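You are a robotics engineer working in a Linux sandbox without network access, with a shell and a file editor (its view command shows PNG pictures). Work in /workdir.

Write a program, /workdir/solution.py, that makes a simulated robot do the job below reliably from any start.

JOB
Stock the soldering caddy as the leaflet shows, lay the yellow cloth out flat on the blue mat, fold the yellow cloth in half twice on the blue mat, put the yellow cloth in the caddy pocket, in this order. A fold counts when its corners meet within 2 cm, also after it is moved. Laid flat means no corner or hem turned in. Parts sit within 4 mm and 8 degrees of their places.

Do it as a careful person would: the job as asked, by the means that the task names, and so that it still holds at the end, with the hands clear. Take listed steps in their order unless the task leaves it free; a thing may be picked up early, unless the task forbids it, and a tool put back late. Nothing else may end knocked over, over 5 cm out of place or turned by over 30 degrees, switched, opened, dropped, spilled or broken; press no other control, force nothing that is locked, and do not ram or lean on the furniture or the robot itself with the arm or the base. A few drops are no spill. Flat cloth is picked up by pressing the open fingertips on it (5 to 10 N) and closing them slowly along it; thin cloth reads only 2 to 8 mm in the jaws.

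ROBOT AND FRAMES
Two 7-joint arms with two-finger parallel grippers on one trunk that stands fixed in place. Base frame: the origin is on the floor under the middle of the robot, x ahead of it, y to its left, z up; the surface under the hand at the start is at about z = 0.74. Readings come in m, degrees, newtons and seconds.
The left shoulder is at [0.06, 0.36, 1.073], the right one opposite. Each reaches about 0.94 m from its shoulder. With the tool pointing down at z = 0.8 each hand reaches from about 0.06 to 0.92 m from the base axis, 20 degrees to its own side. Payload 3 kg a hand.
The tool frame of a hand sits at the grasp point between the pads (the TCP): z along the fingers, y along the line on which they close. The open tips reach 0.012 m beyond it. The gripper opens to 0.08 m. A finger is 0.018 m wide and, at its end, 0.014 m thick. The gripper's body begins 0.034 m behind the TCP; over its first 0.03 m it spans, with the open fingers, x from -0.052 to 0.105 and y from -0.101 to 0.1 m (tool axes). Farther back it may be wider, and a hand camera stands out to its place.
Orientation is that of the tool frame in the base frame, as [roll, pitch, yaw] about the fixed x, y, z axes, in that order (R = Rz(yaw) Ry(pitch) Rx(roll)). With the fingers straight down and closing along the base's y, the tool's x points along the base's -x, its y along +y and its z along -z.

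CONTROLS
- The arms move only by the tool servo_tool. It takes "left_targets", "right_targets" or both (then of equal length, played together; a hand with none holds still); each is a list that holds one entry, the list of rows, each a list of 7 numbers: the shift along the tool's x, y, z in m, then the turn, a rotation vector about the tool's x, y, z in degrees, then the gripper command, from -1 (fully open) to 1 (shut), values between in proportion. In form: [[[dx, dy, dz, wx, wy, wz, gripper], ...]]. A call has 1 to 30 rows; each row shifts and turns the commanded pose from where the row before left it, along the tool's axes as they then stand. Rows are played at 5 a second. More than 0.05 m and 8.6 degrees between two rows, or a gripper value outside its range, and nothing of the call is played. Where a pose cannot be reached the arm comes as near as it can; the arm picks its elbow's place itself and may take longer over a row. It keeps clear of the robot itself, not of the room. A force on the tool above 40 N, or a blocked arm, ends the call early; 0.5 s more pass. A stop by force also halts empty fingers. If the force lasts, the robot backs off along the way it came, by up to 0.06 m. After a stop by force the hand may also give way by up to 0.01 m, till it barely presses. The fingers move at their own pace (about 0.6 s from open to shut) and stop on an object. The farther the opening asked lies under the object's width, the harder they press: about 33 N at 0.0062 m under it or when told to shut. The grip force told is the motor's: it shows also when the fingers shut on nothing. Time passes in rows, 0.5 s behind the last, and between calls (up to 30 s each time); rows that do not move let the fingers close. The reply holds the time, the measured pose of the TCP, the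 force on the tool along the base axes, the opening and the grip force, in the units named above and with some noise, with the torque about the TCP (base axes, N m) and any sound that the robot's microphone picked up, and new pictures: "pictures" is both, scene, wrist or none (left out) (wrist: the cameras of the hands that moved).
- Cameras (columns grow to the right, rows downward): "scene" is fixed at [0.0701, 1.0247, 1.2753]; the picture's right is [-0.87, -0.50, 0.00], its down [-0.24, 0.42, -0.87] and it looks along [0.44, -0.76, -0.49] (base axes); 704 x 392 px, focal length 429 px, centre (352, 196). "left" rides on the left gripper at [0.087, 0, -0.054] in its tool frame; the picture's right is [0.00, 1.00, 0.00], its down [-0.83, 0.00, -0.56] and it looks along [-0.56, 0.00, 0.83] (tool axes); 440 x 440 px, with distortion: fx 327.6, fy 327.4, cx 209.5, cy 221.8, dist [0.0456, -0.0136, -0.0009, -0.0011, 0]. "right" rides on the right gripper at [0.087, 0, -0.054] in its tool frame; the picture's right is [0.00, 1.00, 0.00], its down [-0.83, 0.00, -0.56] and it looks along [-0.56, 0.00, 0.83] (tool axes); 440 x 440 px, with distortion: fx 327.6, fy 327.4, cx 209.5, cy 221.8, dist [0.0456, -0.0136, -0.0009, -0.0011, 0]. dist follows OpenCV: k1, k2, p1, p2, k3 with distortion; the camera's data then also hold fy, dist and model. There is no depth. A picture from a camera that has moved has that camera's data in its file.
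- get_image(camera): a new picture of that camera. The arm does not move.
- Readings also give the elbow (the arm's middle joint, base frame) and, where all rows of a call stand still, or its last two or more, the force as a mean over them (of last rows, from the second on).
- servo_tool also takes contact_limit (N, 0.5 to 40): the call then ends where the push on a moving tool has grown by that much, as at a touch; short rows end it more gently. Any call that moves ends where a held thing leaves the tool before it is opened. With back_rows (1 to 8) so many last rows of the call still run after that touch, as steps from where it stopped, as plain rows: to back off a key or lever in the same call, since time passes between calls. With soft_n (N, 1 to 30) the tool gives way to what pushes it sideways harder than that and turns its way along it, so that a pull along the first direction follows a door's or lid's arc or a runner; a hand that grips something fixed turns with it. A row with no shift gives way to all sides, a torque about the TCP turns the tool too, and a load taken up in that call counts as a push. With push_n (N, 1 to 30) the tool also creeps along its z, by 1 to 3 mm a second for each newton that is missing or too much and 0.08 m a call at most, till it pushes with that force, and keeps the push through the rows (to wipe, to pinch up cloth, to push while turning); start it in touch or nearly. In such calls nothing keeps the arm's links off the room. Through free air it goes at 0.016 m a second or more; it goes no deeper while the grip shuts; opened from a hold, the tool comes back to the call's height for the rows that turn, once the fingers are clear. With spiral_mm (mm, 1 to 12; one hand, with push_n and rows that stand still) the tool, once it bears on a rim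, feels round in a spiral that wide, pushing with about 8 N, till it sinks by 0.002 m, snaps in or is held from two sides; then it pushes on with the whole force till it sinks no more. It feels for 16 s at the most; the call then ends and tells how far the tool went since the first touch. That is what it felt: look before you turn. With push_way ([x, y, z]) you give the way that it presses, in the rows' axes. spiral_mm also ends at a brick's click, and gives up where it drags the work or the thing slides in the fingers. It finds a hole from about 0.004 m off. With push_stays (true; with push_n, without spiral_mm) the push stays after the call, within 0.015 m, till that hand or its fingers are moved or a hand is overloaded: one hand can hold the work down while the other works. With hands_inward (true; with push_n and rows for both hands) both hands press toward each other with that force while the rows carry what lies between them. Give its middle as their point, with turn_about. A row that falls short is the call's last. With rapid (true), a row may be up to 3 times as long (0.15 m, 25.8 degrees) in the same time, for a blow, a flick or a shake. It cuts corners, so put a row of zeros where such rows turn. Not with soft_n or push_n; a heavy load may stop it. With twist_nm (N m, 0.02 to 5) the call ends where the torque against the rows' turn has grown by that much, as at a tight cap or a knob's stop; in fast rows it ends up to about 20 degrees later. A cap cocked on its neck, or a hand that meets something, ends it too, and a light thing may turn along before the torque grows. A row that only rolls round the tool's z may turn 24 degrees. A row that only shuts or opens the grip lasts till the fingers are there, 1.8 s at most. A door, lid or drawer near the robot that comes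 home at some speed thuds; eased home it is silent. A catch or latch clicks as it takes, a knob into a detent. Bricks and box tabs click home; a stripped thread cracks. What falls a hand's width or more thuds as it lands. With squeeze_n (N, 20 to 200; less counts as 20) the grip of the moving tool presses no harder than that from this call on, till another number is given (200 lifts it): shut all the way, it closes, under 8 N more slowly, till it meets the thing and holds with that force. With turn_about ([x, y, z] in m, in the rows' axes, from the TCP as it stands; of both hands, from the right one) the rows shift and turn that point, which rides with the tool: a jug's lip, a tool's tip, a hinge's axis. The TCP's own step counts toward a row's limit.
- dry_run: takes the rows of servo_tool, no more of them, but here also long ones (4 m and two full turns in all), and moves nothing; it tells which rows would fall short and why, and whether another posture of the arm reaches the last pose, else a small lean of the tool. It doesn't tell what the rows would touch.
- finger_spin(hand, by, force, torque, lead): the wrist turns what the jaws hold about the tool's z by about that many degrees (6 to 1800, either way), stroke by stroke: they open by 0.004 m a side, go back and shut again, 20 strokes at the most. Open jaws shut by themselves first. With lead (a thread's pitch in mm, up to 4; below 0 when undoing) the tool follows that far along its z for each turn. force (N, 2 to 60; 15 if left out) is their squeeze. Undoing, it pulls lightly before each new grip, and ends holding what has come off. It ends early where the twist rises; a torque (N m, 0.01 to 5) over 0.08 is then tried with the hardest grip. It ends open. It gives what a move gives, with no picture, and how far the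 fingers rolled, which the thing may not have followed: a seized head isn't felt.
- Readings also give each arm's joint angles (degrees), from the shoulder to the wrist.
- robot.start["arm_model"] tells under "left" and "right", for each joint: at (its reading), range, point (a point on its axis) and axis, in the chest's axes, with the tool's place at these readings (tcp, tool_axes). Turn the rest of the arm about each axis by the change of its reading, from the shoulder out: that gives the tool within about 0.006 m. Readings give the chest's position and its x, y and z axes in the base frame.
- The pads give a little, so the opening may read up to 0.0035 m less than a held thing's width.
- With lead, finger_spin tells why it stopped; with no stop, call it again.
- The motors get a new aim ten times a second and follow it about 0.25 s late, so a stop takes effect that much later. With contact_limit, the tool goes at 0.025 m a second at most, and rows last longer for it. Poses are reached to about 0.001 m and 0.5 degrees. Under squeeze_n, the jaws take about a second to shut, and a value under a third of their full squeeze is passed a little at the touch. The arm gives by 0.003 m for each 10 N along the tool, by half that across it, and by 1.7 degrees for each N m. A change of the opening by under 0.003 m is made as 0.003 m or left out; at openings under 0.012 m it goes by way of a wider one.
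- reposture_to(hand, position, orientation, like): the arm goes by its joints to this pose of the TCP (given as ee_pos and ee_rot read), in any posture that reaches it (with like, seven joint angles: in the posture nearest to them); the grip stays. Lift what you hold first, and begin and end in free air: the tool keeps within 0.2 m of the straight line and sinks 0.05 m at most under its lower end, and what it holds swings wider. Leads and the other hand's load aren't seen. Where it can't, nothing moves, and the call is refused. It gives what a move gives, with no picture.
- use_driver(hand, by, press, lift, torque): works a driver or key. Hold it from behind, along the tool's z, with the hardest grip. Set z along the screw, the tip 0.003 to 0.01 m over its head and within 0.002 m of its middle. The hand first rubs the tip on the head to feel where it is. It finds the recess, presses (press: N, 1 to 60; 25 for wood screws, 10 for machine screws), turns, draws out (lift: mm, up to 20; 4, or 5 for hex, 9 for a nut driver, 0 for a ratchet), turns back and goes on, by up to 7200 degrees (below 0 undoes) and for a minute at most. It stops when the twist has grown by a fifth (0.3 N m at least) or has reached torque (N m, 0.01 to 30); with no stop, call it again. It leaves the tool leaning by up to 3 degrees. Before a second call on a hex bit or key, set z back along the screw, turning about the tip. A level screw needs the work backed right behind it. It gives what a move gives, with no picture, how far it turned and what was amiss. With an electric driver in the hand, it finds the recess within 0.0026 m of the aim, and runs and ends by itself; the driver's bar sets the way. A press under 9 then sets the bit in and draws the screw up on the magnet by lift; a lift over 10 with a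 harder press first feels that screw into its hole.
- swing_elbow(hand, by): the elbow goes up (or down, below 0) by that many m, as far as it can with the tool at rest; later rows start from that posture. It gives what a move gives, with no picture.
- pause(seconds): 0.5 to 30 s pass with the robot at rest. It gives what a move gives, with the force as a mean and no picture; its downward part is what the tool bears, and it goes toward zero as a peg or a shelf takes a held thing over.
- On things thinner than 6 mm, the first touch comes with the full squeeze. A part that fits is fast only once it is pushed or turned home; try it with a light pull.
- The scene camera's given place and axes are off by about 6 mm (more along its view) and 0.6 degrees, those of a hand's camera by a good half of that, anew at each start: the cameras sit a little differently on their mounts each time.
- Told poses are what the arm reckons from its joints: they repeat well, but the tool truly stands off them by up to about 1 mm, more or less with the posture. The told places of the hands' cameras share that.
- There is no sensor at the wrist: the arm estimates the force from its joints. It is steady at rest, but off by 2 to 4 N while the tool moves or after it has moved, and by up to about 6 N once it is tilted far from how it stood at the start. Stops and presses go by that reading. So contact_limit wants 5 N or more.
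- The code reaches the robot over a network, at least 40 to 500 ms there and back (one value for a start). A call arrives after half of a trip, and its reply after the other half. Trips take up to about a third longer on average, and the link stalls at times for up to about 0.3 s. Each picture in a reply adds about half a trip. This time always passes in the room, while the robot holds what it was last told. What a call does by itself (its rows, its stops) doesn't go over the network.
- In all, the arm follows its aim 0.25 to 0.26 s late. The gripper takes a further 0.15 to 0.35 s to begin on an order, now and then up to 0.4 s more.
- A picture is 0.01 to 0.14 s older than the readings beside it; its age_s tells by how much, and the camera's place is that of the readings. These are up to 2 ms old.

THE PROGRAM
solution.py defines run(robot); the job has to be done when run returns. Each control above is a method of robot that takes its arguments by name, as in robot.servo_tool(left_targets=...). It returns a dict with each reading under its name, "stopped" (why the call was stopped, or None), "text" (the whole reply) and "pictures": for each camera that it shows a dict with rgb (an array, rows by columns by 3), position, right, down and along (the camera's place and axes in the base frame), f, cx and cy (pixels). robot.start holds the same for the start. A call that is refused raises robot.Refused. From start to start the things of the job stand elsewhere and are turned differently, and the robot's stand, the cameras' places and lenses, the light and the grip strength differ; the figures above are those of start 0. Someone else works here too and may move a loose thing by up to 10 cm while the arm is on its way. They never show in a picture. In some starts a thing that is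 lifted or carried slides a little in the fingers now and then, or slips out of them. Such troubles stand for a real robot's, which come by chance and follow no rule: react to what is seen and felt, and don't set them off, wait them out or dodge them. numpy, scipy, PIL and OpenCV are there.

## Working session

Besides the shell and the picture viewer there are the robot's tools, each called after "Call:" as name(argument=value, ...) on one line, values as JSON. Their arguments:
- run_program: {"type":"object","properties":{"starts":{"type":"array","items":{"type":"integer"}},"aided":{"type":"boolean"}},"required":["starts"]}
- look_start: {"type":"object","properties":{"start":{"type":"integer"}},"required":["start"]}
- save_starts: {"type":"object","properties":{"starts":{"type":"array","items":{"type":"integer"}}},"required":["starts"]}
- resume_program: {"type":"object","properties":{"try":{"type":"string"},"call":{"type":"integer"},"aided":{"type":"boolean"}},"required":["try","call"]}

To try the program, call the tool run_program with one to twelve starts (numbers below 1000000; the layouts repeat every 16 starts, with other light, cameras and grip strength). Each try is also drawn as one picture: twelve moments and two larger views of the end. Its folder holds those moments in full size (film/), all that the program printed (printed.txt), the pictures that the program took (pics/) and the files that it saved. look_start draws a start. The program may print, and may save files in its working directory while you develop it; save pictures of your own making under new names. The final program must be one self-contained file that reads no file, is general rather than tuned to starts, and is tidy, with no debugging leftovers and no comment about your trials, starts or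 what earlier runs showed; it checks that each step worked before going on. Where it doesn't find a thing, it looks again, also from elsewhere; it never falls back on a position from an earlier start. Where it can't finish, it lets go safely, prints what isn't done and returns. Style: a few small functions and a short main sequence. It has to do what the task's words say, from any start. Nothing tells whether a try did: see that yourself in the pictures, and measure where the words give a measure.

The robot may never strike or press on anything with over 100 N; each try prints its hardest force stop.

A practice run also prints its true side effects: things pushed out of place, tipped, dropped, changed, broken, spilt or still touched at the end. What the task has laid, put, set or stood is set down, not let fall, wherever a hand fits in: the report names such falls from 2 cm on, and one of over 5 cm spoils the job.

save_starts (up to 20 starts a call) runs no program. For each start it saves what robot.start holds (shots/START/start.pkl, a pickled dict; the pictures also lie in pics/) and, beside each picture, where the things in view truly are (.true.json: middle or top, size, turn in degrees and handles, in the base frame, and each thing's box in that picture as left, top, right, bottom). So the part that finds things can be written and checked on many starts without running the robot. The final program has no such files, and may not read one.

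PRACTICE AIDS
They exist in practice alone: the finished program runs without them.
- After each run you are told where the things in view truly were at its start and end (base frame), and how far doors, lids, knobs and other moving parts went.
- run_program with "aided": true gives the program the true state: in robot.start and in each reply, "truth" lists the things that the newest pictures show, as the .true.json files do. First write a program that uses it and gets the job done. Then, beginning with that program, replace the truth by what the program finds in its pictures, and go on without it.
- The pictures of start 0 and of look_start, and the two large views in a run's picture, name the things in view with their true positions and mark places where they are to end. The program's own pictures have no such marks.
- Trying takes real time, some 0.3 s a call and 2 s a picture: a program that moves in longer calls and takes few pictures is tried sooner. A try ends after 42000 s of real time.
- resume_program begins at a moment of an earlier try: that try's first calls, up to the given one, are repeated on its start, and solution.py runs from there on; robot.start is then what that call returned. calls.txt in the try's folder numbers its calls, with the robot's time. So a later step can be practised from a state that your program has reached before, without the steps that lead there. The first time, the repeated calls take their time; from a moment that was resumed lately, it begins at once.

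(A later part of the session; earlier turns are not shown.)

```bash
cd /workdir; cat src/d_stock.py
```

```text
# ---------------------------------------------------------------- stocking: looking

MOUNT = np.array([0.004, 0.004, 0.004, 0.007, 0.007, 0.007])
RIGHT_REST = np.array([0.42, -0.66, 1.1]), tool(0)


def look_around(rig, caddy, yaws):
    """Pictures of the board and the mat round it from several sides."""
    rig.lift(["left"], CRUISE)
    middle, views = placed(np.array([0, 0.16, 0]), caddy)[:2], []
    for yaw in sorted(yaws, reverse=bool(split("left", *rig.pose("left"))[5] > -50)):
        rig.go({"left": [(*camera_at(above(middle - toward(yaw) * 0.15, 0.4), yaw, 13), 0.08)]})
        rig.unwind("left")
        views.append(rig.view("left"))
    return views


def set_right_camera(rig, parts, caddy):
    """Sets the right camera's mount right by the caddy's holes."""
    rig.travel("left", above(caddy[0][:2] + [0, 0.3], 0.28), tool(-60))
    views = []
    for offset, height, yaw in (((-0.02, -0.2), 0.36, 80), ((0, -0.12), 0.18, 100), ((-0.12, -0.1), 0.28, 30)):
        rig.travel("right", *in_reach("right", above(caddy[0][:2] + offset, height), tool(yaw)))
        views.append(rig.view("right"))
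    rig.mount["right"] = fit_caddy(views, parts, caddy, np.zeros(6), np.r_[0.0005, 0.0005, 0.0002, 0, 0, 0.002, MOUNT], (14, 8, 4, 2, 2))[1]
    log("right mount", rig.mount["right"], np.concatenate(fit_caddy.last[1]).std())  #DEV
    rig.travel("right", *RIGHT_REST)


def meet_bench(rig):
    """Finds the caddy, uses its holes to set the cameras' mounts right, and finds the parts."""
    parts = leaflet_parts()
    rig.lift(HANDS, 0.3)
    rig.travel("right", *RIGHT_REST)
    for place in ((0.4, 0.25, 1.17), (0.4, 0.05, 1.17), (0.4, 0.5, 1.17), (0.48, 0.25, 1.12), (0.3, 0.25, 1.2)):
        rig.go({"left": [(*camera_at(np.array(place), 0, 18), 0.08)]})
        views = [rig.view("left")]
        caddy = find_caddy(views[0], parts)
        if caddy:
            break
    else:
        raise Unfinished("the caddy was not found")
    for yaw in SIDES[0]:
        rig.go({"left": [(above(caddy[0], 0.17), tool(yaw))]})
        views.append(rig.view("left"))
    views += look_around(rig, caddy, SIDES[0])
    caddy, rig.mount["left"] = fit_caddy(views[1:], parts, caddy, np.zeros(6), np.r_[0.01, 0.01, 0.0002, 0, 0, 0.05, MOUNT], (14, 8, 4, 2, 2))
    log("caddy", caddy[0], heading(caddy[1][:, 0]), rig.mount["left"])  #DEV
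    views[0].aim(rig.mount["left"])
    bench = Bench(caddy, parts, views[-3:])
    survey(bench, [bench.note(view) for view in views][-3:])
    set_right_camera(rig, parts, caddy)
    return bench


def shows(view, part, others):
    """The share of the part's upper body that has its colour in a picture; nan if it can't be seen there."""
    spots = np.array([(x, y, part.shoulder - z) for x in (-0.004, 0.004) for y in (-0.004, 0.004) for z in (0.002, 0.008)])
    return np.mean(sample(likeness(view, part, others), view.pixels(placed(spots, part.pose)), np.nan))


def survey(bench, views):
    """Checks the seated parts and finds the others."""
    for part in bench.parts:
        if part.seated:  #DEV
            q, sup = refine(views, [likeness(v, part, bench.parts) for v in views], part, part.pose, ANY_WAY, (6, 4, 3, 2))  #DEV
            log("  seated", part.name, np.array([shows(view, part, bench.parts) for view in views]).round(1), "%.2f" % sup, ((q[0] - part.pose[0]) * 1000).round(1), "%.1f" % angle_between(q[1], part.pose[1]))  #DEV
        part.seated = part.seated and sum(shows(view, part, bench.parts) < 0.4 for view in views) < 2
        part.pose, part.views = part.pose if part.seated else None, views
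    loose = [part for part in bench.parts if not part.seated]
    for part in loose:
        locate(views, part, bench.parts, bench.caddy)
    for part in (part for part in loose if part.pose):
        likes = [likeness(view, part, bench.parts) for view in views]
        find_top(views if part.is_box else [], likes, part)
        part.pose, support = settle(views, likes, part, part.pose)
        part.seated = norm(part.pose[0] - bench.seat(part, 0)[0]) < 0.005 and part.tilt() < 8
        tell(part, "survey %.2f" % support)  #DEV


def look_again(rig, bench, part):
    """Takes a close look at a part; tells whether it and its neighbours are still about where they were."""
    views, before = [bench.note(rig.view("left")), *part.views], part.pose
    likes = [likeness(view, part, bench.parts) for view in views]
    part.pose, support = refine(views[:1], likes, part, before, ON_THE_LEVEL, (10, 5, 3, 2))
    if part.views and norm(part.pose[0] - before[0]) < 0.004:
        part.pose = settle(views, likes, part, part.pose)[0]
    gone = [other for other in bench.parts if other.pose and not other.seated and norm(other.pose[0] - other.missed_at) > 0.005
            and shows(views[0], other, bench.parts) < 0.2]
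    for other in gone:
        other.missed_at = other.pose[0]
    tell(part, "again %.2f moved %s gone %s" % (support, np.round((part.pose[0] - before[0]) * 1000, 1), [o.name for o in gone]))  #DEV
    find_top(views[:1], likes, part)
    return not gone and (support > 0.2 or np.isnan(shows(views[0], part, bench.parts)))


# ---------------------------------------------------------------- stocking: planning

SIDES = (70, -50, -170), (40, -30, -120), (10, -80, -160)
SLACK, TIGHT = 0.012, 0.005
CRUISE = 0.195


def ease(terrain, pose, opening):
    """How comfortably the left hand comes down to a pose; below 0 it can't."""
    (p, R), high = pose, (above(pose[0], CRUISE), pose[1])
    reach = min(reach_left("left", *pose), reach_left("left", *high)) if R[2, 2] < -0.47 else -1
    folded = norm((p - 0.21 * R[:, 2] - SHOULDER["left"])[:2]) < 0.4
    room = terrain.room_for_hand(pose, opening) if reach > -0.052 * folded else 0
    if room < 0.0005 or not terrain.bench.under_shelf(high):
        return -9
    wrist = min(150 - abs(split("left", p, R)[5] - easy_yaw("left", p - 0.21 * R[:, 2])), 2 * (wrist_bend("left", *high) - 20))
    return -9 if wrist < 0 else 1 + 150 * min(room, 0.007) + 8 * min(reach, 0.03) + min(wrist, 50) / 200 - np.arccos(min(-R[2, 2], 1)) / 1.6


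def grips_on(part, pose):
    """The tool poses that hold a part, each with the width held and a worth; a short one that lies may be held by its ends."""
    p, R = pose
    if not part.is_box and R[2, 2] < 0.999:
        R = R @ turn(UP, heading(R[2]))
    depths = {min(depth, part.shoulder) for depth in (0.001, 0.009, 0.018, 0.03)}
    pitches = {side * pitch for side in (1, -1) for pitch in (0, 15, 30, 35, 40, 45, 60, 75, 90, 105, 120)}
    for spin, pitch, depth in itertools.product(range(0, 360, 90 if part.is_box else 15), pitches, depths):
        q, S = compose((p, R), (UP * (part.shoulder - depth), tool(spin, pitch)))
        width = part.size[0 if spin % 180 else 1]
        if S[2, 2] < -0.47 and abs(S[2, 1]) < 0.3:
            lowest = p[2] - part.depth(R) + 0.004 + tip_depth(S, width + SLACK)
            for rise in (0, 0.0045)[:1 + (q[2] < lowest)]:
                yield (np.r_[q[:2], max(q[2], lowest + rise)], S), width, 0.3 * (depth > 0.005) - 5 * depth - abs(S[2, 1]) - 100 * rise
    for side, pitch in itertools.product((90, -90), (0, 20, -20)):
        if abs(R[2, 2]) < 0.3 and part.size[2] < 0.066:
            S = tool(heading(R[:, 2]) + side, pitch)
            yield (p + UP * max(0.004 + tip_depth(S, part.size[2] + SLACK) - part.depth(R), 0), S), part.size[2], -1


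def picks(bench, part, others):
    """The grips that the hand can get to between other solids, the best first: worth, tool pose, width held and opening."""
    found, terrain = [], Terrain(bench, others + [0.88 * solid + 0.12 * part.pose[0] for solid in part.at()])
    for pose, width, worth in grips_on(part, part.pose):
        for slack, loss in ((SLACK, 0), (TIGHT, 0.6)):
            comfort = ease(terrain, pose, width + slack)
            if comfort > 0:
                found.append((worth + comfort - loss, pose, width, width + slack))
                break
    return sorted(found, key=lambda pick: -pick[0])


def boxed_in(bench, part):
    """Whether a part would be much harder to get at once those before it are seated."""
    earlier = bench.parts[:bench.parts.index(part)]
    seated = [solid for other in earlier for solid in other.at(bench.seat(other, 90))]
    now, then = (max([0] + [pick[0] for pick in picks(bench, part, others)])
                 for others in (bench.solids([part]), bench.solids(earlier + [part]) + seated))
    return then < min(1.6, now - 0.3)


def free_spots(bench, terrain, to_stay=False):
    """Two places on the mat beside the board with room round them; what is to stay there keeps off the handiest one."""
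    spots = placed(np.mgrid[-0.1:0.13:0.02, 0.275:0.43:0.02, -0.018:-0.017].reshape(3, -1).T, bench.caddy)
    radii = norm(spots[:, :2] - SHOULDER["left"][:2])
    worths = np.minimum(terrain.room(spots), 0.07 if to_stay else 0.11) - 0.2 * abs(radii - (0.62 if to_stay else 0.44))
    best = spots[np.argmax(worths)]
    return [best, spots[np.argmax(worths - (norm(spots - best) < 0.07))]]


def can_be_raised(terrain, part, pose, uprights):
    """Whether a part that lies in this pose could be stood up in one go."""
    grips = ((hand, compose(inverse(pose), hand), width) for hand, width, _ in grips_on(part, pose))
    return any(grip[1][2, 2] < -0.47 and ease(terrain, hand, width + SLACK) > 1
               and any(ease(terrain, compose(goal, grip), width + TIGHT) > 1 for goal in uprights) for hand, grip, width in grips)


def goals_for(bench, terrain, part, seat):
    """Where to take a part next, as lists of poses, the best list first: into its hole, upright on the mat, or lying there."""
    if seat and part.tilt() < 6:
        yield [bench.seat(part, yaw) for yaw in ((90, 270) if part.is_box else range(0, 360, 15))]
    turns = [turn(UP, yaw) for yaw in range(0, 360, 30)]
    for to_stay in [True] * (not seat) + [False]:
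        uprights = [(above(spot, part.size[2] / 2), R) for spot in free_spots(bench, terrain, to_stay) for R in turns]
        yield uprights
    lying = at_rest(part, part.pose)[1] if 45 < part.tilt() < 135 else turn([1, 0, 0], 90)
    poses = [(above(p, part.depth(lying)), R @ lying) for p, R in uprights]
    yield [(p, R) for p, R in poses if (norm(p - part.pose[0]) > 0.04 or angle_between(R, lying) > 45) and can_be_raised(terrain, part, (p, R), uprights)]


def path_between(start, end):
    """Straight up, across at a safe height, and straight down."""
    return [(above(start[0], max(CRUISE, start[0][2] - MAT)), start[1]), (above(end[0], CRUISE), end[1]), end]


def plan_shift(rig, bench, part, seat):
    """The best grip (in the part's axes), the width held, the opening and the part's goal; None if there is no way."""
    choices, terrain = picks(bench, part, bench.solids([part])), Terrain(bench, bench.solids([part]))
    for goals in goals_for(bench, terrain, part, seat):
        plans = []
        for worth, pose, width, opening in choices:
            grip = compose(inverse(part.pose), pose)
            for goal in goals * (len(plans) < 200):
                end = compose(goal, grip)
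                comfort = ease(terrain, end, width + TIGHT) - angle_between(pose[1], end[1]) / 900
                plans += [(worth + comfort, pose, end, (grip, width, opening, goal))] * bool(comfort > 0)
        plans.sort(key=lambda plan: -plan[0])
        for worth, pose, end, plan in [plans[i] for i in (0, 1, 3, 7, 15, 30, 60, 120) if i < len(plans)]:
            ways = {"left": path_between(rig.pose("left"), pose) + path_between(pose, end)}
            high = [row[:2] for row in rig.tracks(ways, 0.24)["left"][3:] if row[0][2] > MAT + CRUISE - 0.001]
            if all(terrain.room_for_hand(row, 0.08) > 0.004 and bench.under_shelf(row) for row in high) and rig.can_reach(ways):
                log("  plan", part.name, "%.2f" % worth, len(choices), len(plans), "pick", split("left", *pose).round(3), "%.4f" % terrain.room_for_hand(pose, plan[2]), "put", split("left", *end).round(3), "%.4f" % terrain.room_for_hand(end, plan[1] + TIGHT), "w", np.array(plan[1:3]))  #DEV
                return plan


# ---------------------------------------------------------------- stocking: moving a part

def come_above(rig, pose, opening):
    ways = path_between(rig.pose("left"), pose)[:2]
    arrived = rig.go({"left": [ways[0], (*ways[1], opening)]})
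    rig.unwind("left")
    return arrived


def feel_down(rig, pose, last, opening):
    """Goes down to a pose, the last stretch by touch; tells how far above it the hand ended."""
    stopped = rig.move({"left": [(*raised(pose, last), opening)]}, 0.12)
    for attempt in range(3):
        if not (stopped or rig.is_at("left", *pose, 0.0035)):
            stopped = rig.move({"left": [(*pose, opening)]}, 0.05, contact_limit=7)
    return rig.pose("left")[0][2] - pose[0][2]


def release(rig, opening):
    """Opens the fingers a little and goes straight up."""
    pose = rig.pose("left")
    rig.play({"left": [(*pose, opening)] * 3})
    rig.move({"left": [raised(pose, 0.008), raised(pose, 0.03), (above(pose[0], CRUISE), None)]}, 0.15)


def holds(rig, width):
    return -0.005 < rig.width("left") - width < 0.002


def take(rig, part, grip, width, opening):
    """Grips the part; tells whether the hand holds it."""
    pose, top = compose(part.pose, grip), np.vstack(part.at())[:, 2].max()
    rig.go({"left": [(above(pose[0], CRUISE - 0.02), pose[1], opening)]})
    if feel_down(rig, pose, top + 0.025 - pose[0][2], opening) < 0.003:
        rig.play({"left": [(*pose, 0)]}, squeeze_n=20)
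        say(rig, "  gripped %.4f" % width, ["left"])  #DEV
        if holds(rig, width):
            part.views = []
            return True
    release(rig, opening)


def in_hand(rig, bench, part, grip):
    """Looks at the held part, which may have slid; gives the picture and the grip as it now is."""
    view, hand = bench.note(rig.view("left")), rig.pose("left")
    part.pose = before = compose(hand, inverse(grip))
    freedom = np.array([0.002, 0.001, 0.006, 0.005, 0.06, 0.01])
    pose, support = refine([view], [likeness(view, part, bench.parts)], part, before, freedom, (16, 10, 5, 3, 2), hand[1])
    slid = placed(-UP * part.size[2] / 2, pose) - placed(-UP * part.size[2] / 2, before)
    log("  in hand %.2f" % support, "foot", (slid * 1000).round(1), "turn", (np.degrees(Rotation.from_matrix(pose[1] @ before[1].T).as_rotvec()) @ hand[1]).round(1), "w", rig.width("left"))  #DEV
    if support > 0.25 and (norm(slid) > 0.0045 or angle_between(pose[1], before[1]) > 3.5):
        part.pose = pose
    tell(part, "held")  #DEV
    return view, compose(inverse(part.pose), hand)


def hover(rig, bench, part, grip, goal):
    """Brings the held part just over its goal and looks at it there; gives the picture and the grip."""
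    end = compose(goal, grip)
    if come_above(rig, end, 0):
        rig.go({"left": [raised(end, 0.05)]}, 0.15)
    return in_hand(rig, bench, part, grip)


def insert(rig, bench, part, grip, width, goal):
    """Puts the held part into its hole, and failing that back on the mat; tells whether it is seated."""
    for attempt in range(3):
        view, grip = hover(rig, bench, part, grip, goal)
        if not holds(rig, width):
            return False
        seen = fit_caddy([view], bench.parts, bench.caddy, rig.mount["left"], np.r_[0.001, 0.001, np.zeros(10)], (4, 2, 2))[0]
        log("  hole", ((seen[0] - bench.caddy[0]) * 1000).round(1))  #DEV
        end = compose((goal[0] + seen[0] - bench.caddy[0] - 0.002 * UP, goal[1]), grip)
        short = feel_down(rig, end, CADDY_TOP - HOLE_FLOOR + 0.008, 0)
        say(rig, "  down %.4f" % short, ["left"])  #DEV
        if 0.005 < short < 0.035:
            rig.play({"left": [(*rig.pose("left"), 0)] * 5}, push_n=8, spiral_mm=4, push_way=(-end[1][2]).tolist())
            short = rig.pose("left")[0][2] - end[0][2]
            say(rig, "  spiral %.4f" % short, ["left"])  #DEV
        if short < 0.015 and holds(rig, width):
            release(rig, width + TIGHT)
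            part.pose, part.seated = goal, True
            return True
    spot = free_spots(bench, Terrain(bench, bench.solids([part])))[0]
    set_down(rig, bench, part, grip, width, (above(spot, part.size[2] / 2), goal[1]))
    return False


def set_down(rig, bench, part, grip, width, goal):
    """Sets the held part down on the mat; tells whether that went as planned."""
    end = compose(goal, hover(rig, bench, part, grip, goal)[1])
    if not holds(rig, width):
        return False
    short = feel_down(rig, raised(end, -0.003), 0.028, 0)
    say(rig, "  down %.4f" % short, ["left"])  #DEV
    release(rig, width + SLACK)
    part.pose = goal
    return short < 0.009


def viewpoint(bench, part):
    """A pose from which the left camera has a close look at a part."""
    poses = [in_reach("left", above(part.pose[0][:2] - toward(-30) * back, CRUISE), tool(-30)) for back in (0.03, 0.07, 0.11, 0.2)]
    return next(filter(bench.under_shelf, poses), poses[-1])


def shift(rig, bench, part, seat):
    """Takes a part one step on toward its hole, or out of the way; tells whether all went as planned, None if there is no way."""
    if part.tilt() > 6 and part.views:
        come_above(rig, viewpoint(bench, part), 0.08)
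        if not look_again(rig, bench, part):
            return False
    plan = plan_shift(rig, bench, part, seat)
    if not plan:
        return None
    (grip, width, opening, goal), before = plan, part.pose
    if not (come_above(rig, compose(before, grip), 0.08) and look_again(rig, bench, part)):
        return False
    if norm(part.pose[0] - before[0]) > 0.004 or angle_between(part.pose[1], before[1]) > 8:
        return True
    put = insert if norm(goal[0] - bench.seat(part, 0)[0]) < 0.001 else set_down
    return bool(take(rig, part, grip, width, opening) and put(rig, bench, part, grip, width, goal))


def advance(rig, bench, aside):
    """Takes the next part of the leaflet a step on, after moving aside what is in its way or would be boxed in."""
    loose = [part for part in bench.parts if not part.seated]
    if not (loose and loose[0].pose):
        return False
    others = [part for part in loose[1:] if part.pose and part not in aside]
    early = [part for part in others if part.tilt() > 45 and boxed_in(bench, part)]
    for part in early + loose[:1] + sorted(others, key=lambda other: norm(other.pose[0] - loose[0].pose[0])):
        say(rig, "== %s" % part.name, [])  #DEV
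        done = shift(rig, bench, part, part is loose[0])
        if done is not None:
            aside += [part] * (not part.views)
            return done


def stock(rig, bench):
    """Seats the parts in the leaflet's order, looking them all over whenever something is amiss and at the end."""
    sides, aside = itertools.cycle(SIDES), []
    for step in range(32):
        if not advance(rig, bench, aside):
            survey(bench, [bench.note(view) for view in look_around(rig, bench.caddy, next(sides))])
            if all(part.seated for part in bench.parts):
                return
    raise Unfinished("not in the caddy: " + ", ".join(part.name for part in bench.parts if not part.seated))
```

```bash
cd /workdir; ./lc.sh 044 734 | tail -70; grep -n "SETUP\|  place" runs/044_start734/log.txt; sed -n 225,240p runs/044_start734/calls.txt
```

```text
== 734
0.25
0.25 SWr w6.5 short
0.37 P0.8 w11.4/4.5 T169-177 F
0.86 z1,3,1,1 s195 [a0.85 285,282 m61 d43] [a0.85 285,282 m61 d43] P4.2 short w4.0/3.7 T261-280 F
0.98 z1,1,12,13 s285 [a0.97 290,293 m7 d5] >0.98 z1,1,12,13 s285 [a0.98 292,293 m4 d3] [a0.98 292,293 m4 d3] >1.0 z1,1,1,7 s291 rm49 [a0.99 294,293 m4 d3]
   AIM off [1,1] len [292,297] z [1,7,1,1] w 0.044 open 1.0 !left w2.9/2.9 T255-255 ONCE gaps [3,7,296,297,298,299] z [2,3,5,9] folded? [1.5,2.4,-0.1,2.4] missing [3,4,1,1] 1.002 lacks1 w3.4/2.5 T119-128 TWICE gaps [7,12,15,16,16,18] z [6,4,1,9] folded? [3.6,-0.8,7,0.2] missing [6,2,1,6] 1.023 w6.1/3.4 stack gaps [6,11,14,14,14,21] z [4,3,1,10] POCKET gaps [6,11,11,12,17,18] z [20,18,15,25] folded? [6.4,8,5.8,4.2] missing [7,2,6,9] 1.059
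20:SETUP 734 ([0.4862, 0.205, 0.772], [0.0012, 0.0024, 0.0009, -0.0003, -0.0006, 0.0087], [0.0004, -0.0018, -0.0031, 0.0024, -0.0008, 0.0023])
108:  place [0.26, -0.205] 10.0 [0.029, 0.215, 0.045, 0.222, 0.061, 0.03, 0.497, 0.371, 0.22, 0.027, 0.039, 0.211, 0.17, 0.198, 0.142, 0.222, 0.108, 0.215, 0.245, 0.427, 0.427]
109:  place [0.185, -0.205] 55.0 [0.027, 0.197, 0.057, 0.023, 0.081, 0.055, 0.193, 0.027, 0.165, 0.477, 0.803, 0.03, 0.144, 0.204, 0.23, 0.206]
110:  place [0.31, -0.2] 30.0 [0.089, 0.282, 0.105, 0.044, 0.055, 0.07, 0.126, 0.123, 0.069, 0.133, 0.352, 0.125, 0.242, 0.069, 0.132, 0.156]
225 446.2 s servo_tool
226 448.1 s servo_tool
227 450.6 s servo_tool
228 451.9 s servo_tool
229 455.3 s servo_tool
230 457.0 s servo_tool
231 460.7 s servo_tool
232 463.2 s servo_tool
233 463.3 s get_image
234 467.9 s servo_tool
235 471.2 s servo_tool
236 474.0 s servo_tool
237 476.3 s servo_tool
238 478.5 s servo_tool
239 478.6 s get_image
240 480.9 s servo_tool
```

```bash
cd /workdir; for d in runs/043_start* runs/044_start*; do echo $d; grep -n "^ONCE\|^TWICE\|^POCKET\|pinched HemRidge" $d/log.txt | cut -c1-120 | head -6; done 2>/dev/null | head -120
```

```text
runs/043_start688
172:ONCE gaps [6, 7, 286, 292, 293, 299] xy [[563, -96], [558, -101], [411, -353], [413, -348]] z [9, 7, 7, 10] top 14 o
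182:pinched HemRidge 2 stretch [0.23 0.14] t 814.0 real 4647 | l [0.5114, -0.24, 0.7563] F [-2.7, 5.2, 13.0] w 0.0029 | 
runs/043_start690
92:ONCE gaps [19, 35, 284, 293, 296, 305] xy [[397, -181], [623, 6], [593, 24], [390, -191]] z [1, 6, 1, 15] top 15 open
159:ONCE gaps [3, 8, 293, 295, 297, 299] xy [[604, 16], [389, -189], [387, -190], [599, 15]] z [7, 6, 4, 1] top 11 open 
167:pinched HemRidge 2 stretch [0.13 0.13] t 794.5 real 4368 | l [0.5128, -0.1027, 0.7567] F [0.2, 2.2, 2.0] w 0.0025 | 
runs/043_start692
129:ONCE gaps [11, 44, 286, 295, 298, 305] xy [[330, -286], [543, -82], [532, -83], [354, -322]] z [6, 1, 1, 1] top 15 o
175:ONCE gaps [15, 17, 275, 290, 292, 307] xy [[339, -301], [349, -287], [557, -85], [545, -94]] z [2, 1, 1, 2] top 16 o
runs/043_start695
runs/043_start697
97:ONCE gaps [11, 12, 294, 295, 297, 299] xy [[336, -359], [339, -359], [510, -116], [508, -119]] z [3, 14, 12, 1] top 1
105:pinched HemRidge 2 stretch [0.21 0.07] t 481.4 real 2547 | l [0.4411, -0.2529, 0.7565] F [-1.5, -0.6, 1.1] w 0.0048 
132:TWICE gaps [13, 16, 19, 22, 26, 31] xy [[628, -169], [635, -194], [648, -189], [645, -182]] z [1, 1, 14, 4] top 22 o
145:POCKET gaps [8, 18, 24, 24, 32, 40] xy [[560, 97], [561, 57], [549, 77], [561, 89]] z [15, 15, 22, 17] top 44 open 0
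runs/043_start698
77:ONCE gaps [8, 13, 289, 293, 296, 300] xy [[332, -401], [498, -159], [500, -152], [332, -396]] z [1, 5, 8, 13] top 13 
86:pinched HemRidge 2 stretch [0.23 0.06] t 367.6 real 2093 | l [0.4349, -0.2917, 0.7568] F [0.7, 2.1, 1.4] w 0.0038 | r
117:TWICE gaps [13, 19, 22, 28, 29, 31] xy [[631, -175], [625, -187], [651, -196], [635, -205]] z [9, 10, 6, 1] top 31 o
123:TWICE gaps [11, 21, 27, 31, 34, 38] xy [[635, -175], [632, -186], [662, -201], [635, -205]] z [10, 10, 4, 1] top 21 
202:ONCE gaps [4, 6, 295, 295, 298, 299] xy [[335, -394], [332, -396], [503, -151], [503, -152]] z [6, 5, 6, 12] top 12 
209:pinched HemRidge 2 stretch [0.23 0.06] t 812.4 real 4831 | l [0.4308, -0.2838, 0.7571] F [-0.8, 4.1, 1.2] w 0.0041 |
runs/043_start701
124:ONCE gaps [8, 8, 288, 292, 293, 297] xy [[368, -360], [530, -117], [535, -114], [367, -354]] z [4, 9, 3, 9] top 14 o
131:pinched HemRidge 2 stretch [0.22 0.1 ] t 642.5 real 3640 | l [0.4664, -0.2499, 0.7556] F [-1.4, 0.0, 3.3] w 0.0018 |
runs/043_start703
117:ONCE gaps [2, 5, 292, 293, 294, 296] xy [[523, -115], [520, -116], [340, -347], [342, -347]] z [10, 14, 5, 4] top 14
125:pinched HemRidge 2 stretch [0.2  0.07] t 583.0 real 3381 | l [0.4443, -0.2424, 0.7582] F [-0.5, -0.6, -0.1] w 0.0041
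148:TWICE gaps [21, 22, 24, 33, 41, 48] xy [[626, -188], [635, -209], [603, -229], [627, -206]] z [13, 20, 3, 1] top 23 
160:POCKET gaps [17, 17, 18, 18, 20, 28] xy [[511, 100], [501, 85], [494, 86], [510, 91]] z [33, 30, 15, 15] top 34 open
runs/043_start705
106:ONCE gaps [5, 7, 290, 291, 294, 295] xy [[390, -249], [390, -250], [585, -29], [583, -32]] z [4, 11, 9, 6] top 11 op
110:pinched HemRidge 2 stretch [0.16 0.12] t 426.3 real 2122 | l [0.4884, -0.1421, 0.7564] F [0.2, -0.4, 7.1] w 0.0051 |
115:TWICE gaps [3, 10, 11, 12, 15, 17] xy [[636, -61], [630, -69], [638, -62], [640, -60]] z [1, 1, 12, 12] top 16 open 
126:POCKET gaps [3, 5, 11, 12, 12, 13] xy [[595, 210], [592, 206], [597, 206], [599, 204]] z [16, 15, 26, 26] top 33 ope
runs/043_start707
142:ONCE gaps [4, 16, 291, 292, 295, 296] xy [[346, -358], [516, -121], [516, -116], [349, -359]] z [12, 16, 1, 9] top 1
146:pinched HemRidge 2 stretch [0.21 0.08] t 645.0 real 3430 | l [0.4328, -0.238, 0.7568] F [-1.4, -0.1, 6.3] w 0.006 | 
152:TWICE gaps [6, 11, 16, 19, 19, 21] xy [[572, -192], [582, -192], [579, -179], [579, -184]] z [1, 20, 6, 3] top 22 op
163:POCKET gaps [4, 6, 9, 21, 21, 22] xy [[548, 94], [541, 96], [554, 99], [553, 96]] z [15, 35, 19, 17] top 35 open 0.2
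runs/043_start710
174:ONCE gaps [12, 14, 292, 293, 296, 297] xy [[519, -151], [518, -152], [354, -398], [358, -396]] z [1, 13, 14, 1] top 
179:pinched HemRidge 2 stretch [0.24 0.09] t 682.2 real 3844 | l [0.4436, -0.2809, 0.756] F [1.4, 0.7, 5.5] w 0.0063 | r
184:TWICE gaps [8, 9, 11, 15, 20, 21] xy [[636, -188], [631, -196], [620, -194], [633, -194]] z [13, 18, 1, 9] top 18 op
196:POCKET gaps [4, 11, 13, 15, 17, 18] xy [[612, 38], [601, 39], [598, 43], [609, 37]] z [25, 31, 15, 23] top 31 open 0
runs/043_start715
64:ONCE gaps [11, 39, 284, 294, 296, 305] xy [[383, -309], [571, -80], [534, -68], [380, -318]] z [1, 1, 1, 7] top 14 op
181:ONCE gaps [4, 19, 279, 282, 293, 296] xy [[383, -313], [553, -74], [553, -71], [402, -309]] z [11, 3, 1, 11] top 16 
185:pinched HemRidge 2 stretch [0.19 0.12] t 855.6 real 5039 | l [0.4713, -0.1972, 0.7568] F [-0.9, 1.9, 4.6] w 0.0049 |
191:TWICE gaps [6, 9, 10, 11, 15, 15] xy [[643, -120], [653, -122], [657, -116], [657, -120]] z [6, 10, 5, 1] top 19 ope
201:POCKET gaps [6, 9, 12, 13, 14, 14] xy [[599, 144], [597, 138], [609, 137], [605, 138]] z [17, 27, 20, 15] top 33 ope
runs/044_start720
212:ONCE gaps [4, 14, 292, 295, 295, 298] xy [[561, -98], [558, -100], [407, -353], [408, -350]] z [15, 1, 4, 7] top 16 
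218:pinched HemRidge 2 stretch [0.23 0.14] t 784.2 real 4647 | l [0.4964, -0.2331, 0.7566] F [-0.7, 3.1, 7.8] w 0.0036 |
223:TWICE gaps [4, 15, 16, 18, 18, 20] xy [[638, -187], [641, -179], [638, -177], [633, -192]] z [18, 2, 1, 1] top 26 op
233:POCKET gaps [9, 11, 15, 16, 19, 24] xy [[660, 76], [661, 86], [661, 95], [650, 85]] z [29, 16, 15, 15] top 44 open 0
runs/044_start721
268:ONCE gaps [7, 10, 294, 294, 297, 298] xy [[588, -22], [389, -243], [390, -239], [588, -21]] z [3, 1, 10, 10] top 13 
273:pinched HemRidge 2 stretch [0.16 0.13] t 1106.9 real 6486 | l [0.4963, -0.1391, 0.7571] F [-0.2, -0.3, 3.6] w 0.0051
278:TWICE gaps [8, 8, 12, 31, 38, 39] xy [[643, -61], [635, -63], [615, -86], [645, -61]] z [7, 8, 11, 15] top 28 open 0
288:POCKET gaps [12, 17, 18, 19, 25, 34] xy [[601, 195], [598, 203], [591, 208], [598, 178]] z [22, 30, 15, 29] top 38 o
339:ONCE gaps [3, 18, 290, 292, 294, 297] xy [[587, -26], [587, -23], [388, -243], [397, -244]] z [5, 5, 6, 21] top 21 o
345:pinched HemRidge 2 stretch [0.16 0.12] t 1474.2 real 8427 | l [0.4935, -0.1398, 0.7577] F [-0.8, -0.9, -1.2] w 0.005
runs/044_start722
262:ONCE gaps [7, 15, 294, 294, 297, 297] xy [[394, -185], [397, -184], [609, 19], [610, 18]] z [16, 1, 1, 8] top 16 ope
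269:pinched HemRidge 2 stretch [0.13 0.13] t 884.8 real 5044 | l [0.5039, -0.0846, 0.7546] F [0.1, -0.5, 4.9] w 0.0016 |
410:ONCE gaps [26, 27, 293, 293, 296, 298] xy [[601, 25], [618, 5], [402, -197], [387, -175]] z [1, 3, 1, 5] top 12 open
runs/044_start724
256:ONCE gaps [2, 13, 288, 289, 291, 292] xy [[535, -80], [349, -301], [339, -296], [533, -80]] z [2, 13, 20, 2] top 20 
262:pinched HemRidge 2 stretch [0.17 0.06] t 845.7 real 4573 | l [0.4333, -0.1887, 0.7535] F [-1.7, -2.9, 4.4] w 0.0024 
356:ONCE gaps [11, 28, 277, 278, 297, 299] xy [[334, -307], [528, -108], [530, -82], [332, -303]] z [1, 1, 11, 11] top 1
361:pinched HemRidge 2 stretch [0.17 0.06] t 1307.9 real 7306 | l [0.4372, -0.2001, 0.756] F [-1.1, -0.5, 2.8] w 0.0044 
368:TWICE gaps [13, 14, 18, 18, 25, 28] xy [[604, -127], [610, -137], [620, -144], [597, -142]] z [8, 3, 16, 1] top 26 o
379:POCKET gaps [14, 18, 21, 26, 27, 28] xy [[506, 147], [493, 123], [511, 121], [499, 140]] z [25, 19, 29, 15] top 46 o
runs/044_start726
278:ONCE gaps [6, 12, 284, 287, 292, 296] xy [[359, -393], [523, -157], [520, -145], [361, -390]] z [7, 10, 11, 12] top 
283:pinched HemRidge 2 stretch [0.24 0.09] t 1265.0 real 7369 | l [0.4472, -0.2752, 0.7563] F [-0.1, 2.0, 6.7] w 0.0045 
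288:TWICE gaps [11, 15, 18, 20, 25, 27] xy [[625, -189], [632, -197], [639, -204], [634, -214]] z [1, 11, 15, 1] top 25 
298:POCKET gaps [10, 14, 15, 16, 16, 21] xy [[610, 44], [606, 32], [597, 35], [597, 40]] z [15, 25, 29, 15] top 37 open 
runs/044_start728
359:ONCE gaps [13, 16, 285, 289, 296, 301] xy [[571, -93], [332, -268], [327, -268], [567, -107]] z [15, 13, 1, 9] top 1
364:pinched HemRidge 2 stretch [0.17 0.05] t 1492.9 real 7905 | l [0.4567, -0.1872, 0.7559] F [0.0, -0.2, 6.2] w 0.0048 
370:TWICE gaps [9, 10, 11, 14, 21, 22] xy [[543, -142], [543, -158], [552, -157], [542, -151]] z [14, 1, 1, 9] top 23 op
runs/044_start729
244:ONCE gaps [14, 17, 292, 294, 295, 297] xy [[335, -363], [340, -362], [508, -121], [520, -133]] z [4, 17, 1, 4] top 1
250:pinched HemRidge 2 stretch [0.21 0.06] t 870.9 real 4859 | l [0.4336, -0.2532, 0.7554] F [-2.0, 1.3, 3.4] w 0.0021 |
413:ONCE gaps [13, 18, 280, 283, 295, 298] xy [[509, -121], [509, -125], [336, -364], [351, -356]] z [13, 1, 7, 2] top 1
417:pinched HemRidge 2 stretch [0.21 0.07] t 1661.3 real 9543 | l [0.4258, -0.2458, 0.7568] F [-0.9, 1.1, 5.6] w 0.0062 
422:TWICE gaps [14, 18, 20, 27, 34, 39] xy [[605, -149], [609, -152], [612, -169], [600, -185]] z [17, 4, 1, 3] top 21 o
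runs/044_start731
238:ONCE gaps [10, 17, 289, 290, 293, 295] xy [[550, -70], [387, -310], [385, -314], [550, -72]] z [1, 1, 17, 11] top 17
244:pinched HemRidge 2 stretch [0.19 0.12] t 905.5 real 5831 | l [0.4709, -0.1921, 0.757] F [-0.3, 1.3, -0.2] w 0.0045 |
249:TWICE gaps [12, 14, 15, 16, 23, 24] xy [[644, -109], [641, -124], [639, -120], [655, -126]] z [8, 12, 1, 18] top 22 
259:POCKET gaps [8, 12, 14, 17, 19, 20] xy [[611, 134], [603, 136], [601, 135], [596, 121]] z [25, 27, 15, 27] top 32 op
runs/044_start732
226:ONCE gaps [8, 12, 288, 294, 295, 301] xy [[331, -371], [334, -366], [501, -123], [498, -129]] z [1, 11, 6, 2] top 15
230:pinched HemRidge 2 stretch [0.21 0.06] t 749.4 real 4182 | l [0.4196, -0.2509, 0.7561] F [-2.1, 0.6, 6.1] w 0.0049 |
236:TWICE gaps [8, 11, 16, 17, 21, 22] xy [[571, -200], [577, -221], [584, -207], [582, -201]] z [2, 1, 8, 3] top 23 ope
246:POCKET gaps [10, 11, 13, 17, 19, 25] xy [[558, 97], [552, 89], [551, 73], [563, 88]] z [17, 15, 22, 21] top 51 open 
runs/044_start733
182:ONCE gaps [6, 6, 291, 293, 295, 296] xy [[534, -112], [532, -115], [367, -355], [369, -358]] z [1, 6, 13, 8] top 14 
187:pinched HemRidge 2 stretch [0.22 0.1 ] t 565.6 real 2862 | l [0.4591, -0.2438, 0.7567] F [-2.3, 1.5, 5.7] w 0.004 | 
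192:TWICE gaps [7, 12, 14, 17, 17, 20] xy [[648, -173], [650, -188], [637, -189], [647, -180]] z [5, 12, 1, 4] top 19 op
203:POCKET gaps [6, 13, 13, 16, 21, 24] xy [[613, 92], [598, 90], [589, 93], [609, 87]] z [18, 24, 15, 17] top 36 open 0
307:ONCE gaps [12, 15, 294, 294, 297, 297] xy [[365, -356], [368, -354], [537, -114], [537, -114]] z [12, 1, 1, 16] top 
311:pinched HemRidge 2 stretch [0.22 0.09] t 1085.5 real 6914 | l [0.4525, -0.2381, 0.7569] F [-0.2, -1.6, 5.2] w 0.0058
runs/044_start734
152:ONCE gaps [3, 7, 296, 297, 298, 299] xy [[507, -118], [337, -363], [335, -363], [506, -120]] z [2, 3, 5, 9] top 9 op
156:pinched HemRidge 2 stretch [0.21 0.07] t 491.0 real 2469 | l [0.4258, -0.2437, 0.7565] F [-1.6, 0.4, 4.4] w 0.0034 |
161:TWICE gaps [7, 12, 15, 16, 16, 18] xy [[638, -175], [634, -180], [631, -191], [645, -189]] z [6, 4, 1, 9] top 27 ope
171:POCKET gaps [6, 11, 11, 12, 17, 18] xy [[553, 110], [552, 104], [551, 93], [547, 95]] z [20, 18, 15, 25] top 40 open
runs/044_start735
474:ONCE gaps [10, 21, 282, 291, 291, 301] xy [[515, -117], [506, -122], [341, -362], [348, -355]] z [1, 1, 1, 20] top 2
479:pinched HemRidge 2 stretch [0.21 0.07] t 1420.0 real 6035 | l [0.434, -0.2422, 0.7568] F [-1.6, 3.1, 3.4] w 0.0055 |
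484:TWICE gaps [7, 9, 15, 33, 38, 40] xy [[635, -209], [632, -202], [626, -198], [616, -236]] z [6, 1, 1, 8] top 26 open
495:POCKET gaps [7, 9, 10, 12, 15, 16] xy [[500, 91], [502, 99], [501, 106], [493, 93]] z [23, 20, 21, 16] top 40 open 0
```

```bash
cd /workdir; cat t_track2.py; python3 t_track2.py 044 734 735 720 2>&1 | head -80
```

```text
# layers through fold 2 and the pocket, relative to the inner layers. t_track2.py RUN starts
import sys,re,numpy as np
def P(l): return np.c_[np.array(eval(re.search(r' xy (\[\[.*?\]\])',l)[1])),eval(re.search(r' z (\[.*?\])',l)[1])].astype(float)
for s in sys.argv[2:]:
    L=open('runs/%s_start%s/log.txt'%(sys.argv[1],s)).read().split('\n'); flat=None; on=False
    for l in L:
        if l.startswith('close'):
            c=np.array(eval(l[6:l.index(' open')]))
            if float(l.split('open ')[1].split()[0])>.85: flat=(c-[0,0,.74])*1000; on=False
        if l.startswith('ONCE'):
            q=flat-flat.mean(0); o=[int(np.argmax(q[:,:2]@d)) for d in ((-1,.8),(.8,1),(1,-.8),(-.8,-1))]; on=True; print(s,flat[o,2].round().astype(int))
        elif on and l.startswith(('hanging','draped','pull gaps','comb','regrip gaps','TWICE','POCKET','stack gaps','down','carried')):
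            c=P(l)[o]; h=0
            if not l.startswith(('POCKET','down','carried','comb')): h=np.radians(float([k for k in L if k.startswith('  place')][-1].split('] ')[1].split()[0]))
            A=np.array([[np.cos(h),-np.sin(h)],[np.sin(h),np.cos(h)]]); q=np.c_[(c[:,:2]-c[1:3,:2].mean(0))@A,c[:,2]-(c[1:3,2].mean() if l.startswith(('hang','carr','pull')) else 0)].round().astype(int)
            print('   %-8s'%l.split()[0],*[k+str(q[:,i].tolist()).replace(', ',',').ljust(18) for i,k in enumerate('uvz')])
734 [7 1 1 1]
   hanging  u[26,16,-16,-6]     v[-17,2,-2,-15]     z[4,-2,2,4]        
   draped   u[3,3,-3,-11]       v[-15,1,-1,-9]      z[10,6,4,1]        
   TWICE    u[2,3,-3,-11]       v[-14,1,-1,-9]      z[9,6,4,1]         
   stack    u[-4,3,-3,-15]      v[-10,1,-1,-9]      z[10,4,3,1]        
   carried  u[17,15,-15,-16]    v[-10,2,-2,-18]     z[10,0,0,-5]       
   down     u[-6,0,0,-1]        v[-12,3,-3,-14]     z[25,20,18,15]     
   POCKET   u[-6,0,0,-2]        v[-12,3,-3,-14]     z[25,20,18,15]     
735 [ 1  5  8 19]
   hanging  u[20,1,-1,-36]      v[-10,0,0,-9]       z[8,0,0,14]        
   draped   u[0,2,-2,-30]       v[-12,-3,3,-24]     z[6,1,1,8]         
   TWICE    u[1,2,-2,-29]       v[-11,-3,3,-25]     z[6,1,1,8]         
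   stack    u[0,2,-2,-29]       v[-9,-3,3,-25]      z[4,1,1,10]        
   carried  u[10,0,0,-20]       v[-9,-2,2,-16]      z[12,2,-2,12]      
   down     u[-2,0,0,-8]        v[-12,-4,4,-10]     z[23,21,21,16]     
   POCKET   u[-2,0,0,-8]        v[-12,-4,4,-10]     z[23,20,21,16]     
720 [ 9 13  1  5]
   hanging  u[32,8,-8,-24]      v[-5,-1,1,-12]      z[14,4,-4,8]       
   draped   u[-6,1,-1,-13]      v[-7,-2,2,-9]       z[17,2,1,1]        
   TWICE    u[-6,1,-1,-13]      v[-7,-2,2,-9]       z[18,2,1,1]        
   stack    u[-1,1,-1,-13]      v[-6,-2,2,-9]       z[18,1,1,1]        
   carried  u[26,10,-10,-16]    v[-22,-4,4,-8]      z[6,4,-4,4]        
   down     u[-1,0,0,-11]       v[-14,-4,4,-5]      z[29,16,15,15]     
   POCKET   u[-1,0,0,-11]       v[-14,-4,4,-6]      z[29,16,15,15]     
```

```bash
cd /workdir; for d in runs/043_start* runs/044_start*; do awk -v d=${d#runs/} '/^ONCE/{o=$0; s=""} /hem lacks/{s=s" "$3} /REGRIP/{s=s" RG"$2} /pinched HemRidge/{match(o,/gaps \[[0-9]+, [0-9]+/); g=substr(o,RSTART,RLENGTH); match(o,/z \[[^]]*\]/); z=substr(o,RSTART,RLENGTH); n=split($0,a," w "); split(a[2],b," "); print d,g,z,s,"wl",b[1],"wr",a[3]}' $d/log.txt; done; cat t_pic.py; cat mp.py
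```

```text
043_start688 gaps [6, 7 z [9, 7, 7, 10]  0.007 0.002 -0.001 wl 0.0029 wr 0.0022
043_start690 gaps [3, 8 z [7, 6, 4, 1]  -0.0025 wl 0.0025 wr 0.0023
043_start697 gaps [11, 12 z [3, 14, 12, 1]  0.007 0.0 wl 0.0048 wr 0.002
043_start698 gaps [8, 13 z [1, 5, 8, 13]  0.007 0.004 0.001 wl 0.0038 wr 0.0027
043_start698 gaps [4, 6 z [6, 5, 6, 12]  -0.0005 wl 0.0041 wr 0.0054
043_start701 gaps [8, 8 z [4, 9, 3, 9]  -0.002 wl 0.0018 wr 0.0022
043_start703 gaps [2, 5 z [10, 14, 5, 4]  -0.001 wl 0.0041 wr 0.0019
043_start705 gaps [5, 7 z [4, 11, 9, 6]  0.0015 wl 0.0051 wr 0.0023
043_start707 gaps [4, 16 z [12, 16, 1, 9]  0.0015 wl 0.006 wr 0.0062
043_start710 gaps [12, 14 z [1, 13, 14, 1]  0.005 -0.0005 wl 0.0063 wr 0.002
043_start715 gaps [4, 19 z [11, 3, 1, 11]  -0.002 wl 0.0049 wr 0.0027
044_start720 gaps [4, 14 z [15, 1, 4, 7]  0.007 0.0045 0.0 wl 0.0036 wr 0.0023
044_start721 gaps [7, 10 z [3, 1, 10, 10]  0.006 0.0 wl 0.0051 wr 0.002
044_start721 gaps [3, 18 z [5, 5, 6, 21]  0.0045 0.0 wl 0.0059 wr 0.002
044_start722 gaps [7, 15 z [16, 1, 1, 8]  0.0035 0.0005 RGleft wl 0.0016 wr 0.0024
044_start724 gaps [2, 13 z [2, 13, 20, 2]  0.007 0.001 RGleft wl 0.0024 wr 0.002
044_start724 gaps [11, 28 z [1, 1, 11, 11]  0.007 0.001 wl 0.0044 wr 0.002
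044_start726 gaps [6, 12 z [7, 10, 11, 12]  0.0035 -0.0005 wl 0.0045 wr 0.0022
044_start728 gaps [13, 16 z [15, 13, 1, 9]  0.0055 0.0 wl 0.0048 wr 0.0057
044_start729 gaps [14, 17 z [4, 17, 1, 4]  0.007 0.007 0.007 wl 0.0021 wr 0.0039
044_start729 gaps [13, 18 z [13, 1, 7, 2]  -0.0025 wl 0.0062 wr 0.0021
044_start731 gaps [10, 17 z [1, 1, 17, 11]  -0.0025 wl 0.0045 wr 0.0022
044_start732 gaps [8, 12 z [1, 11, 6, 2]  -0.001 wl 0.0049 wr 0.0021
044_start733 gaps [6, 6 z [1, 6, 13, 8]  0.005 0.0005 wl 0.004 wr 0.0022
044_start733 gaps [12, 15 z [12, 1, 1, 16]  0.0015 wl 0.0058 wr 0.0022
044_start734 gaps [3, 7 z [2, 3, 5, 9]  0.001 wl 0.0034 wr 0.0025
044_start735 gaps [10, 21 z [1, 1, 1, 20]  0.005 0.0005 wl 0.0055 wr 0.002
# t_pic.py RUN START pattern -> picture numbers whose camera lies nearest to the logged hand places
import sys,re,glob,json,numpy as np
r='runs/%s_start%s/'%(sys.argv[1],sys.argv[2])
P=[(f.split('/')[-1][:-5],json.load(open(f))) for f in sorted(glob.glob(r+'pics/*.json')) if 'true' not in f]
for l in open(r+'log.txt'):
    if re.search(sys.argv[3],l):
        out=[]
        for h,p in re.findall(r'\| ([lr]) (\[[^\]]*\])',l):
            p=np.array(eval(p)); best=[]
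            for n,j in P:
                if n[4]==h and 'position' in j:
                    rt,dn,al=(np.array(j[k]) for k in('right','down','along')); x=-.83*dn-.56*al; z=-.56*dn+.83*al
                    best.append((np.linalg.norm(np.array(j['position'])-.087*x+.054*z-p),n))
            out.append(min(best)[1][:5].replace('_',''))
        print(l[:40].strip(),*out)
#!/usr/bin/env python3
# mp.py cols scale crop(y0:y1 or -) RUN:name,name ...   names like 125r, or -3l (3rd picture of that camera from the end)
import sys,glob,cv2,numpy as np,os
cols=int(sys.argv[1]); sc=float(sys.argv[2]); y0,y1=(0,440) if sys.argv[3]=='-' else map(int,sys.argv[3].split(':')); ims=[]
for a in sys.argv[4:]:
    r,names=a.split(':'); run=sorted(glob.glob('runs/'+r.replace('_','_start')+'*'))[0]
    for n in names.split(','):
        cam={'l':'left','r':'right'}[n[-1]]; k=int(n[:-1]); f=sorted(glob.glob(f'{run}/pics/*_{cam}.png'))[k] if k<0 else f'{run}/pics/{k:03d}_{cam}.png'
        im=cv2.imread(f)[::-1,::-1][y0:y1]; im=cv2.resize(im,None,fx=sc,fy=sc,interpolation=cv2.INTER_AREA if sc<1 else cv2.INTER_CUBIC)
        cv2.putText(im,run[-3:]+':'+os.path.basename(f)[:5],(3,im.shape[0]-5),0,.45,(0,0,255),1); ims.append(im)
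while len(ims)%cols: ims.append(ims[0]*0)
cv2.imwrite('v/m.png',np.vstack([np.hstack(ims[i:i+cols]) for i in range(0,len(ims),cols)]))
```

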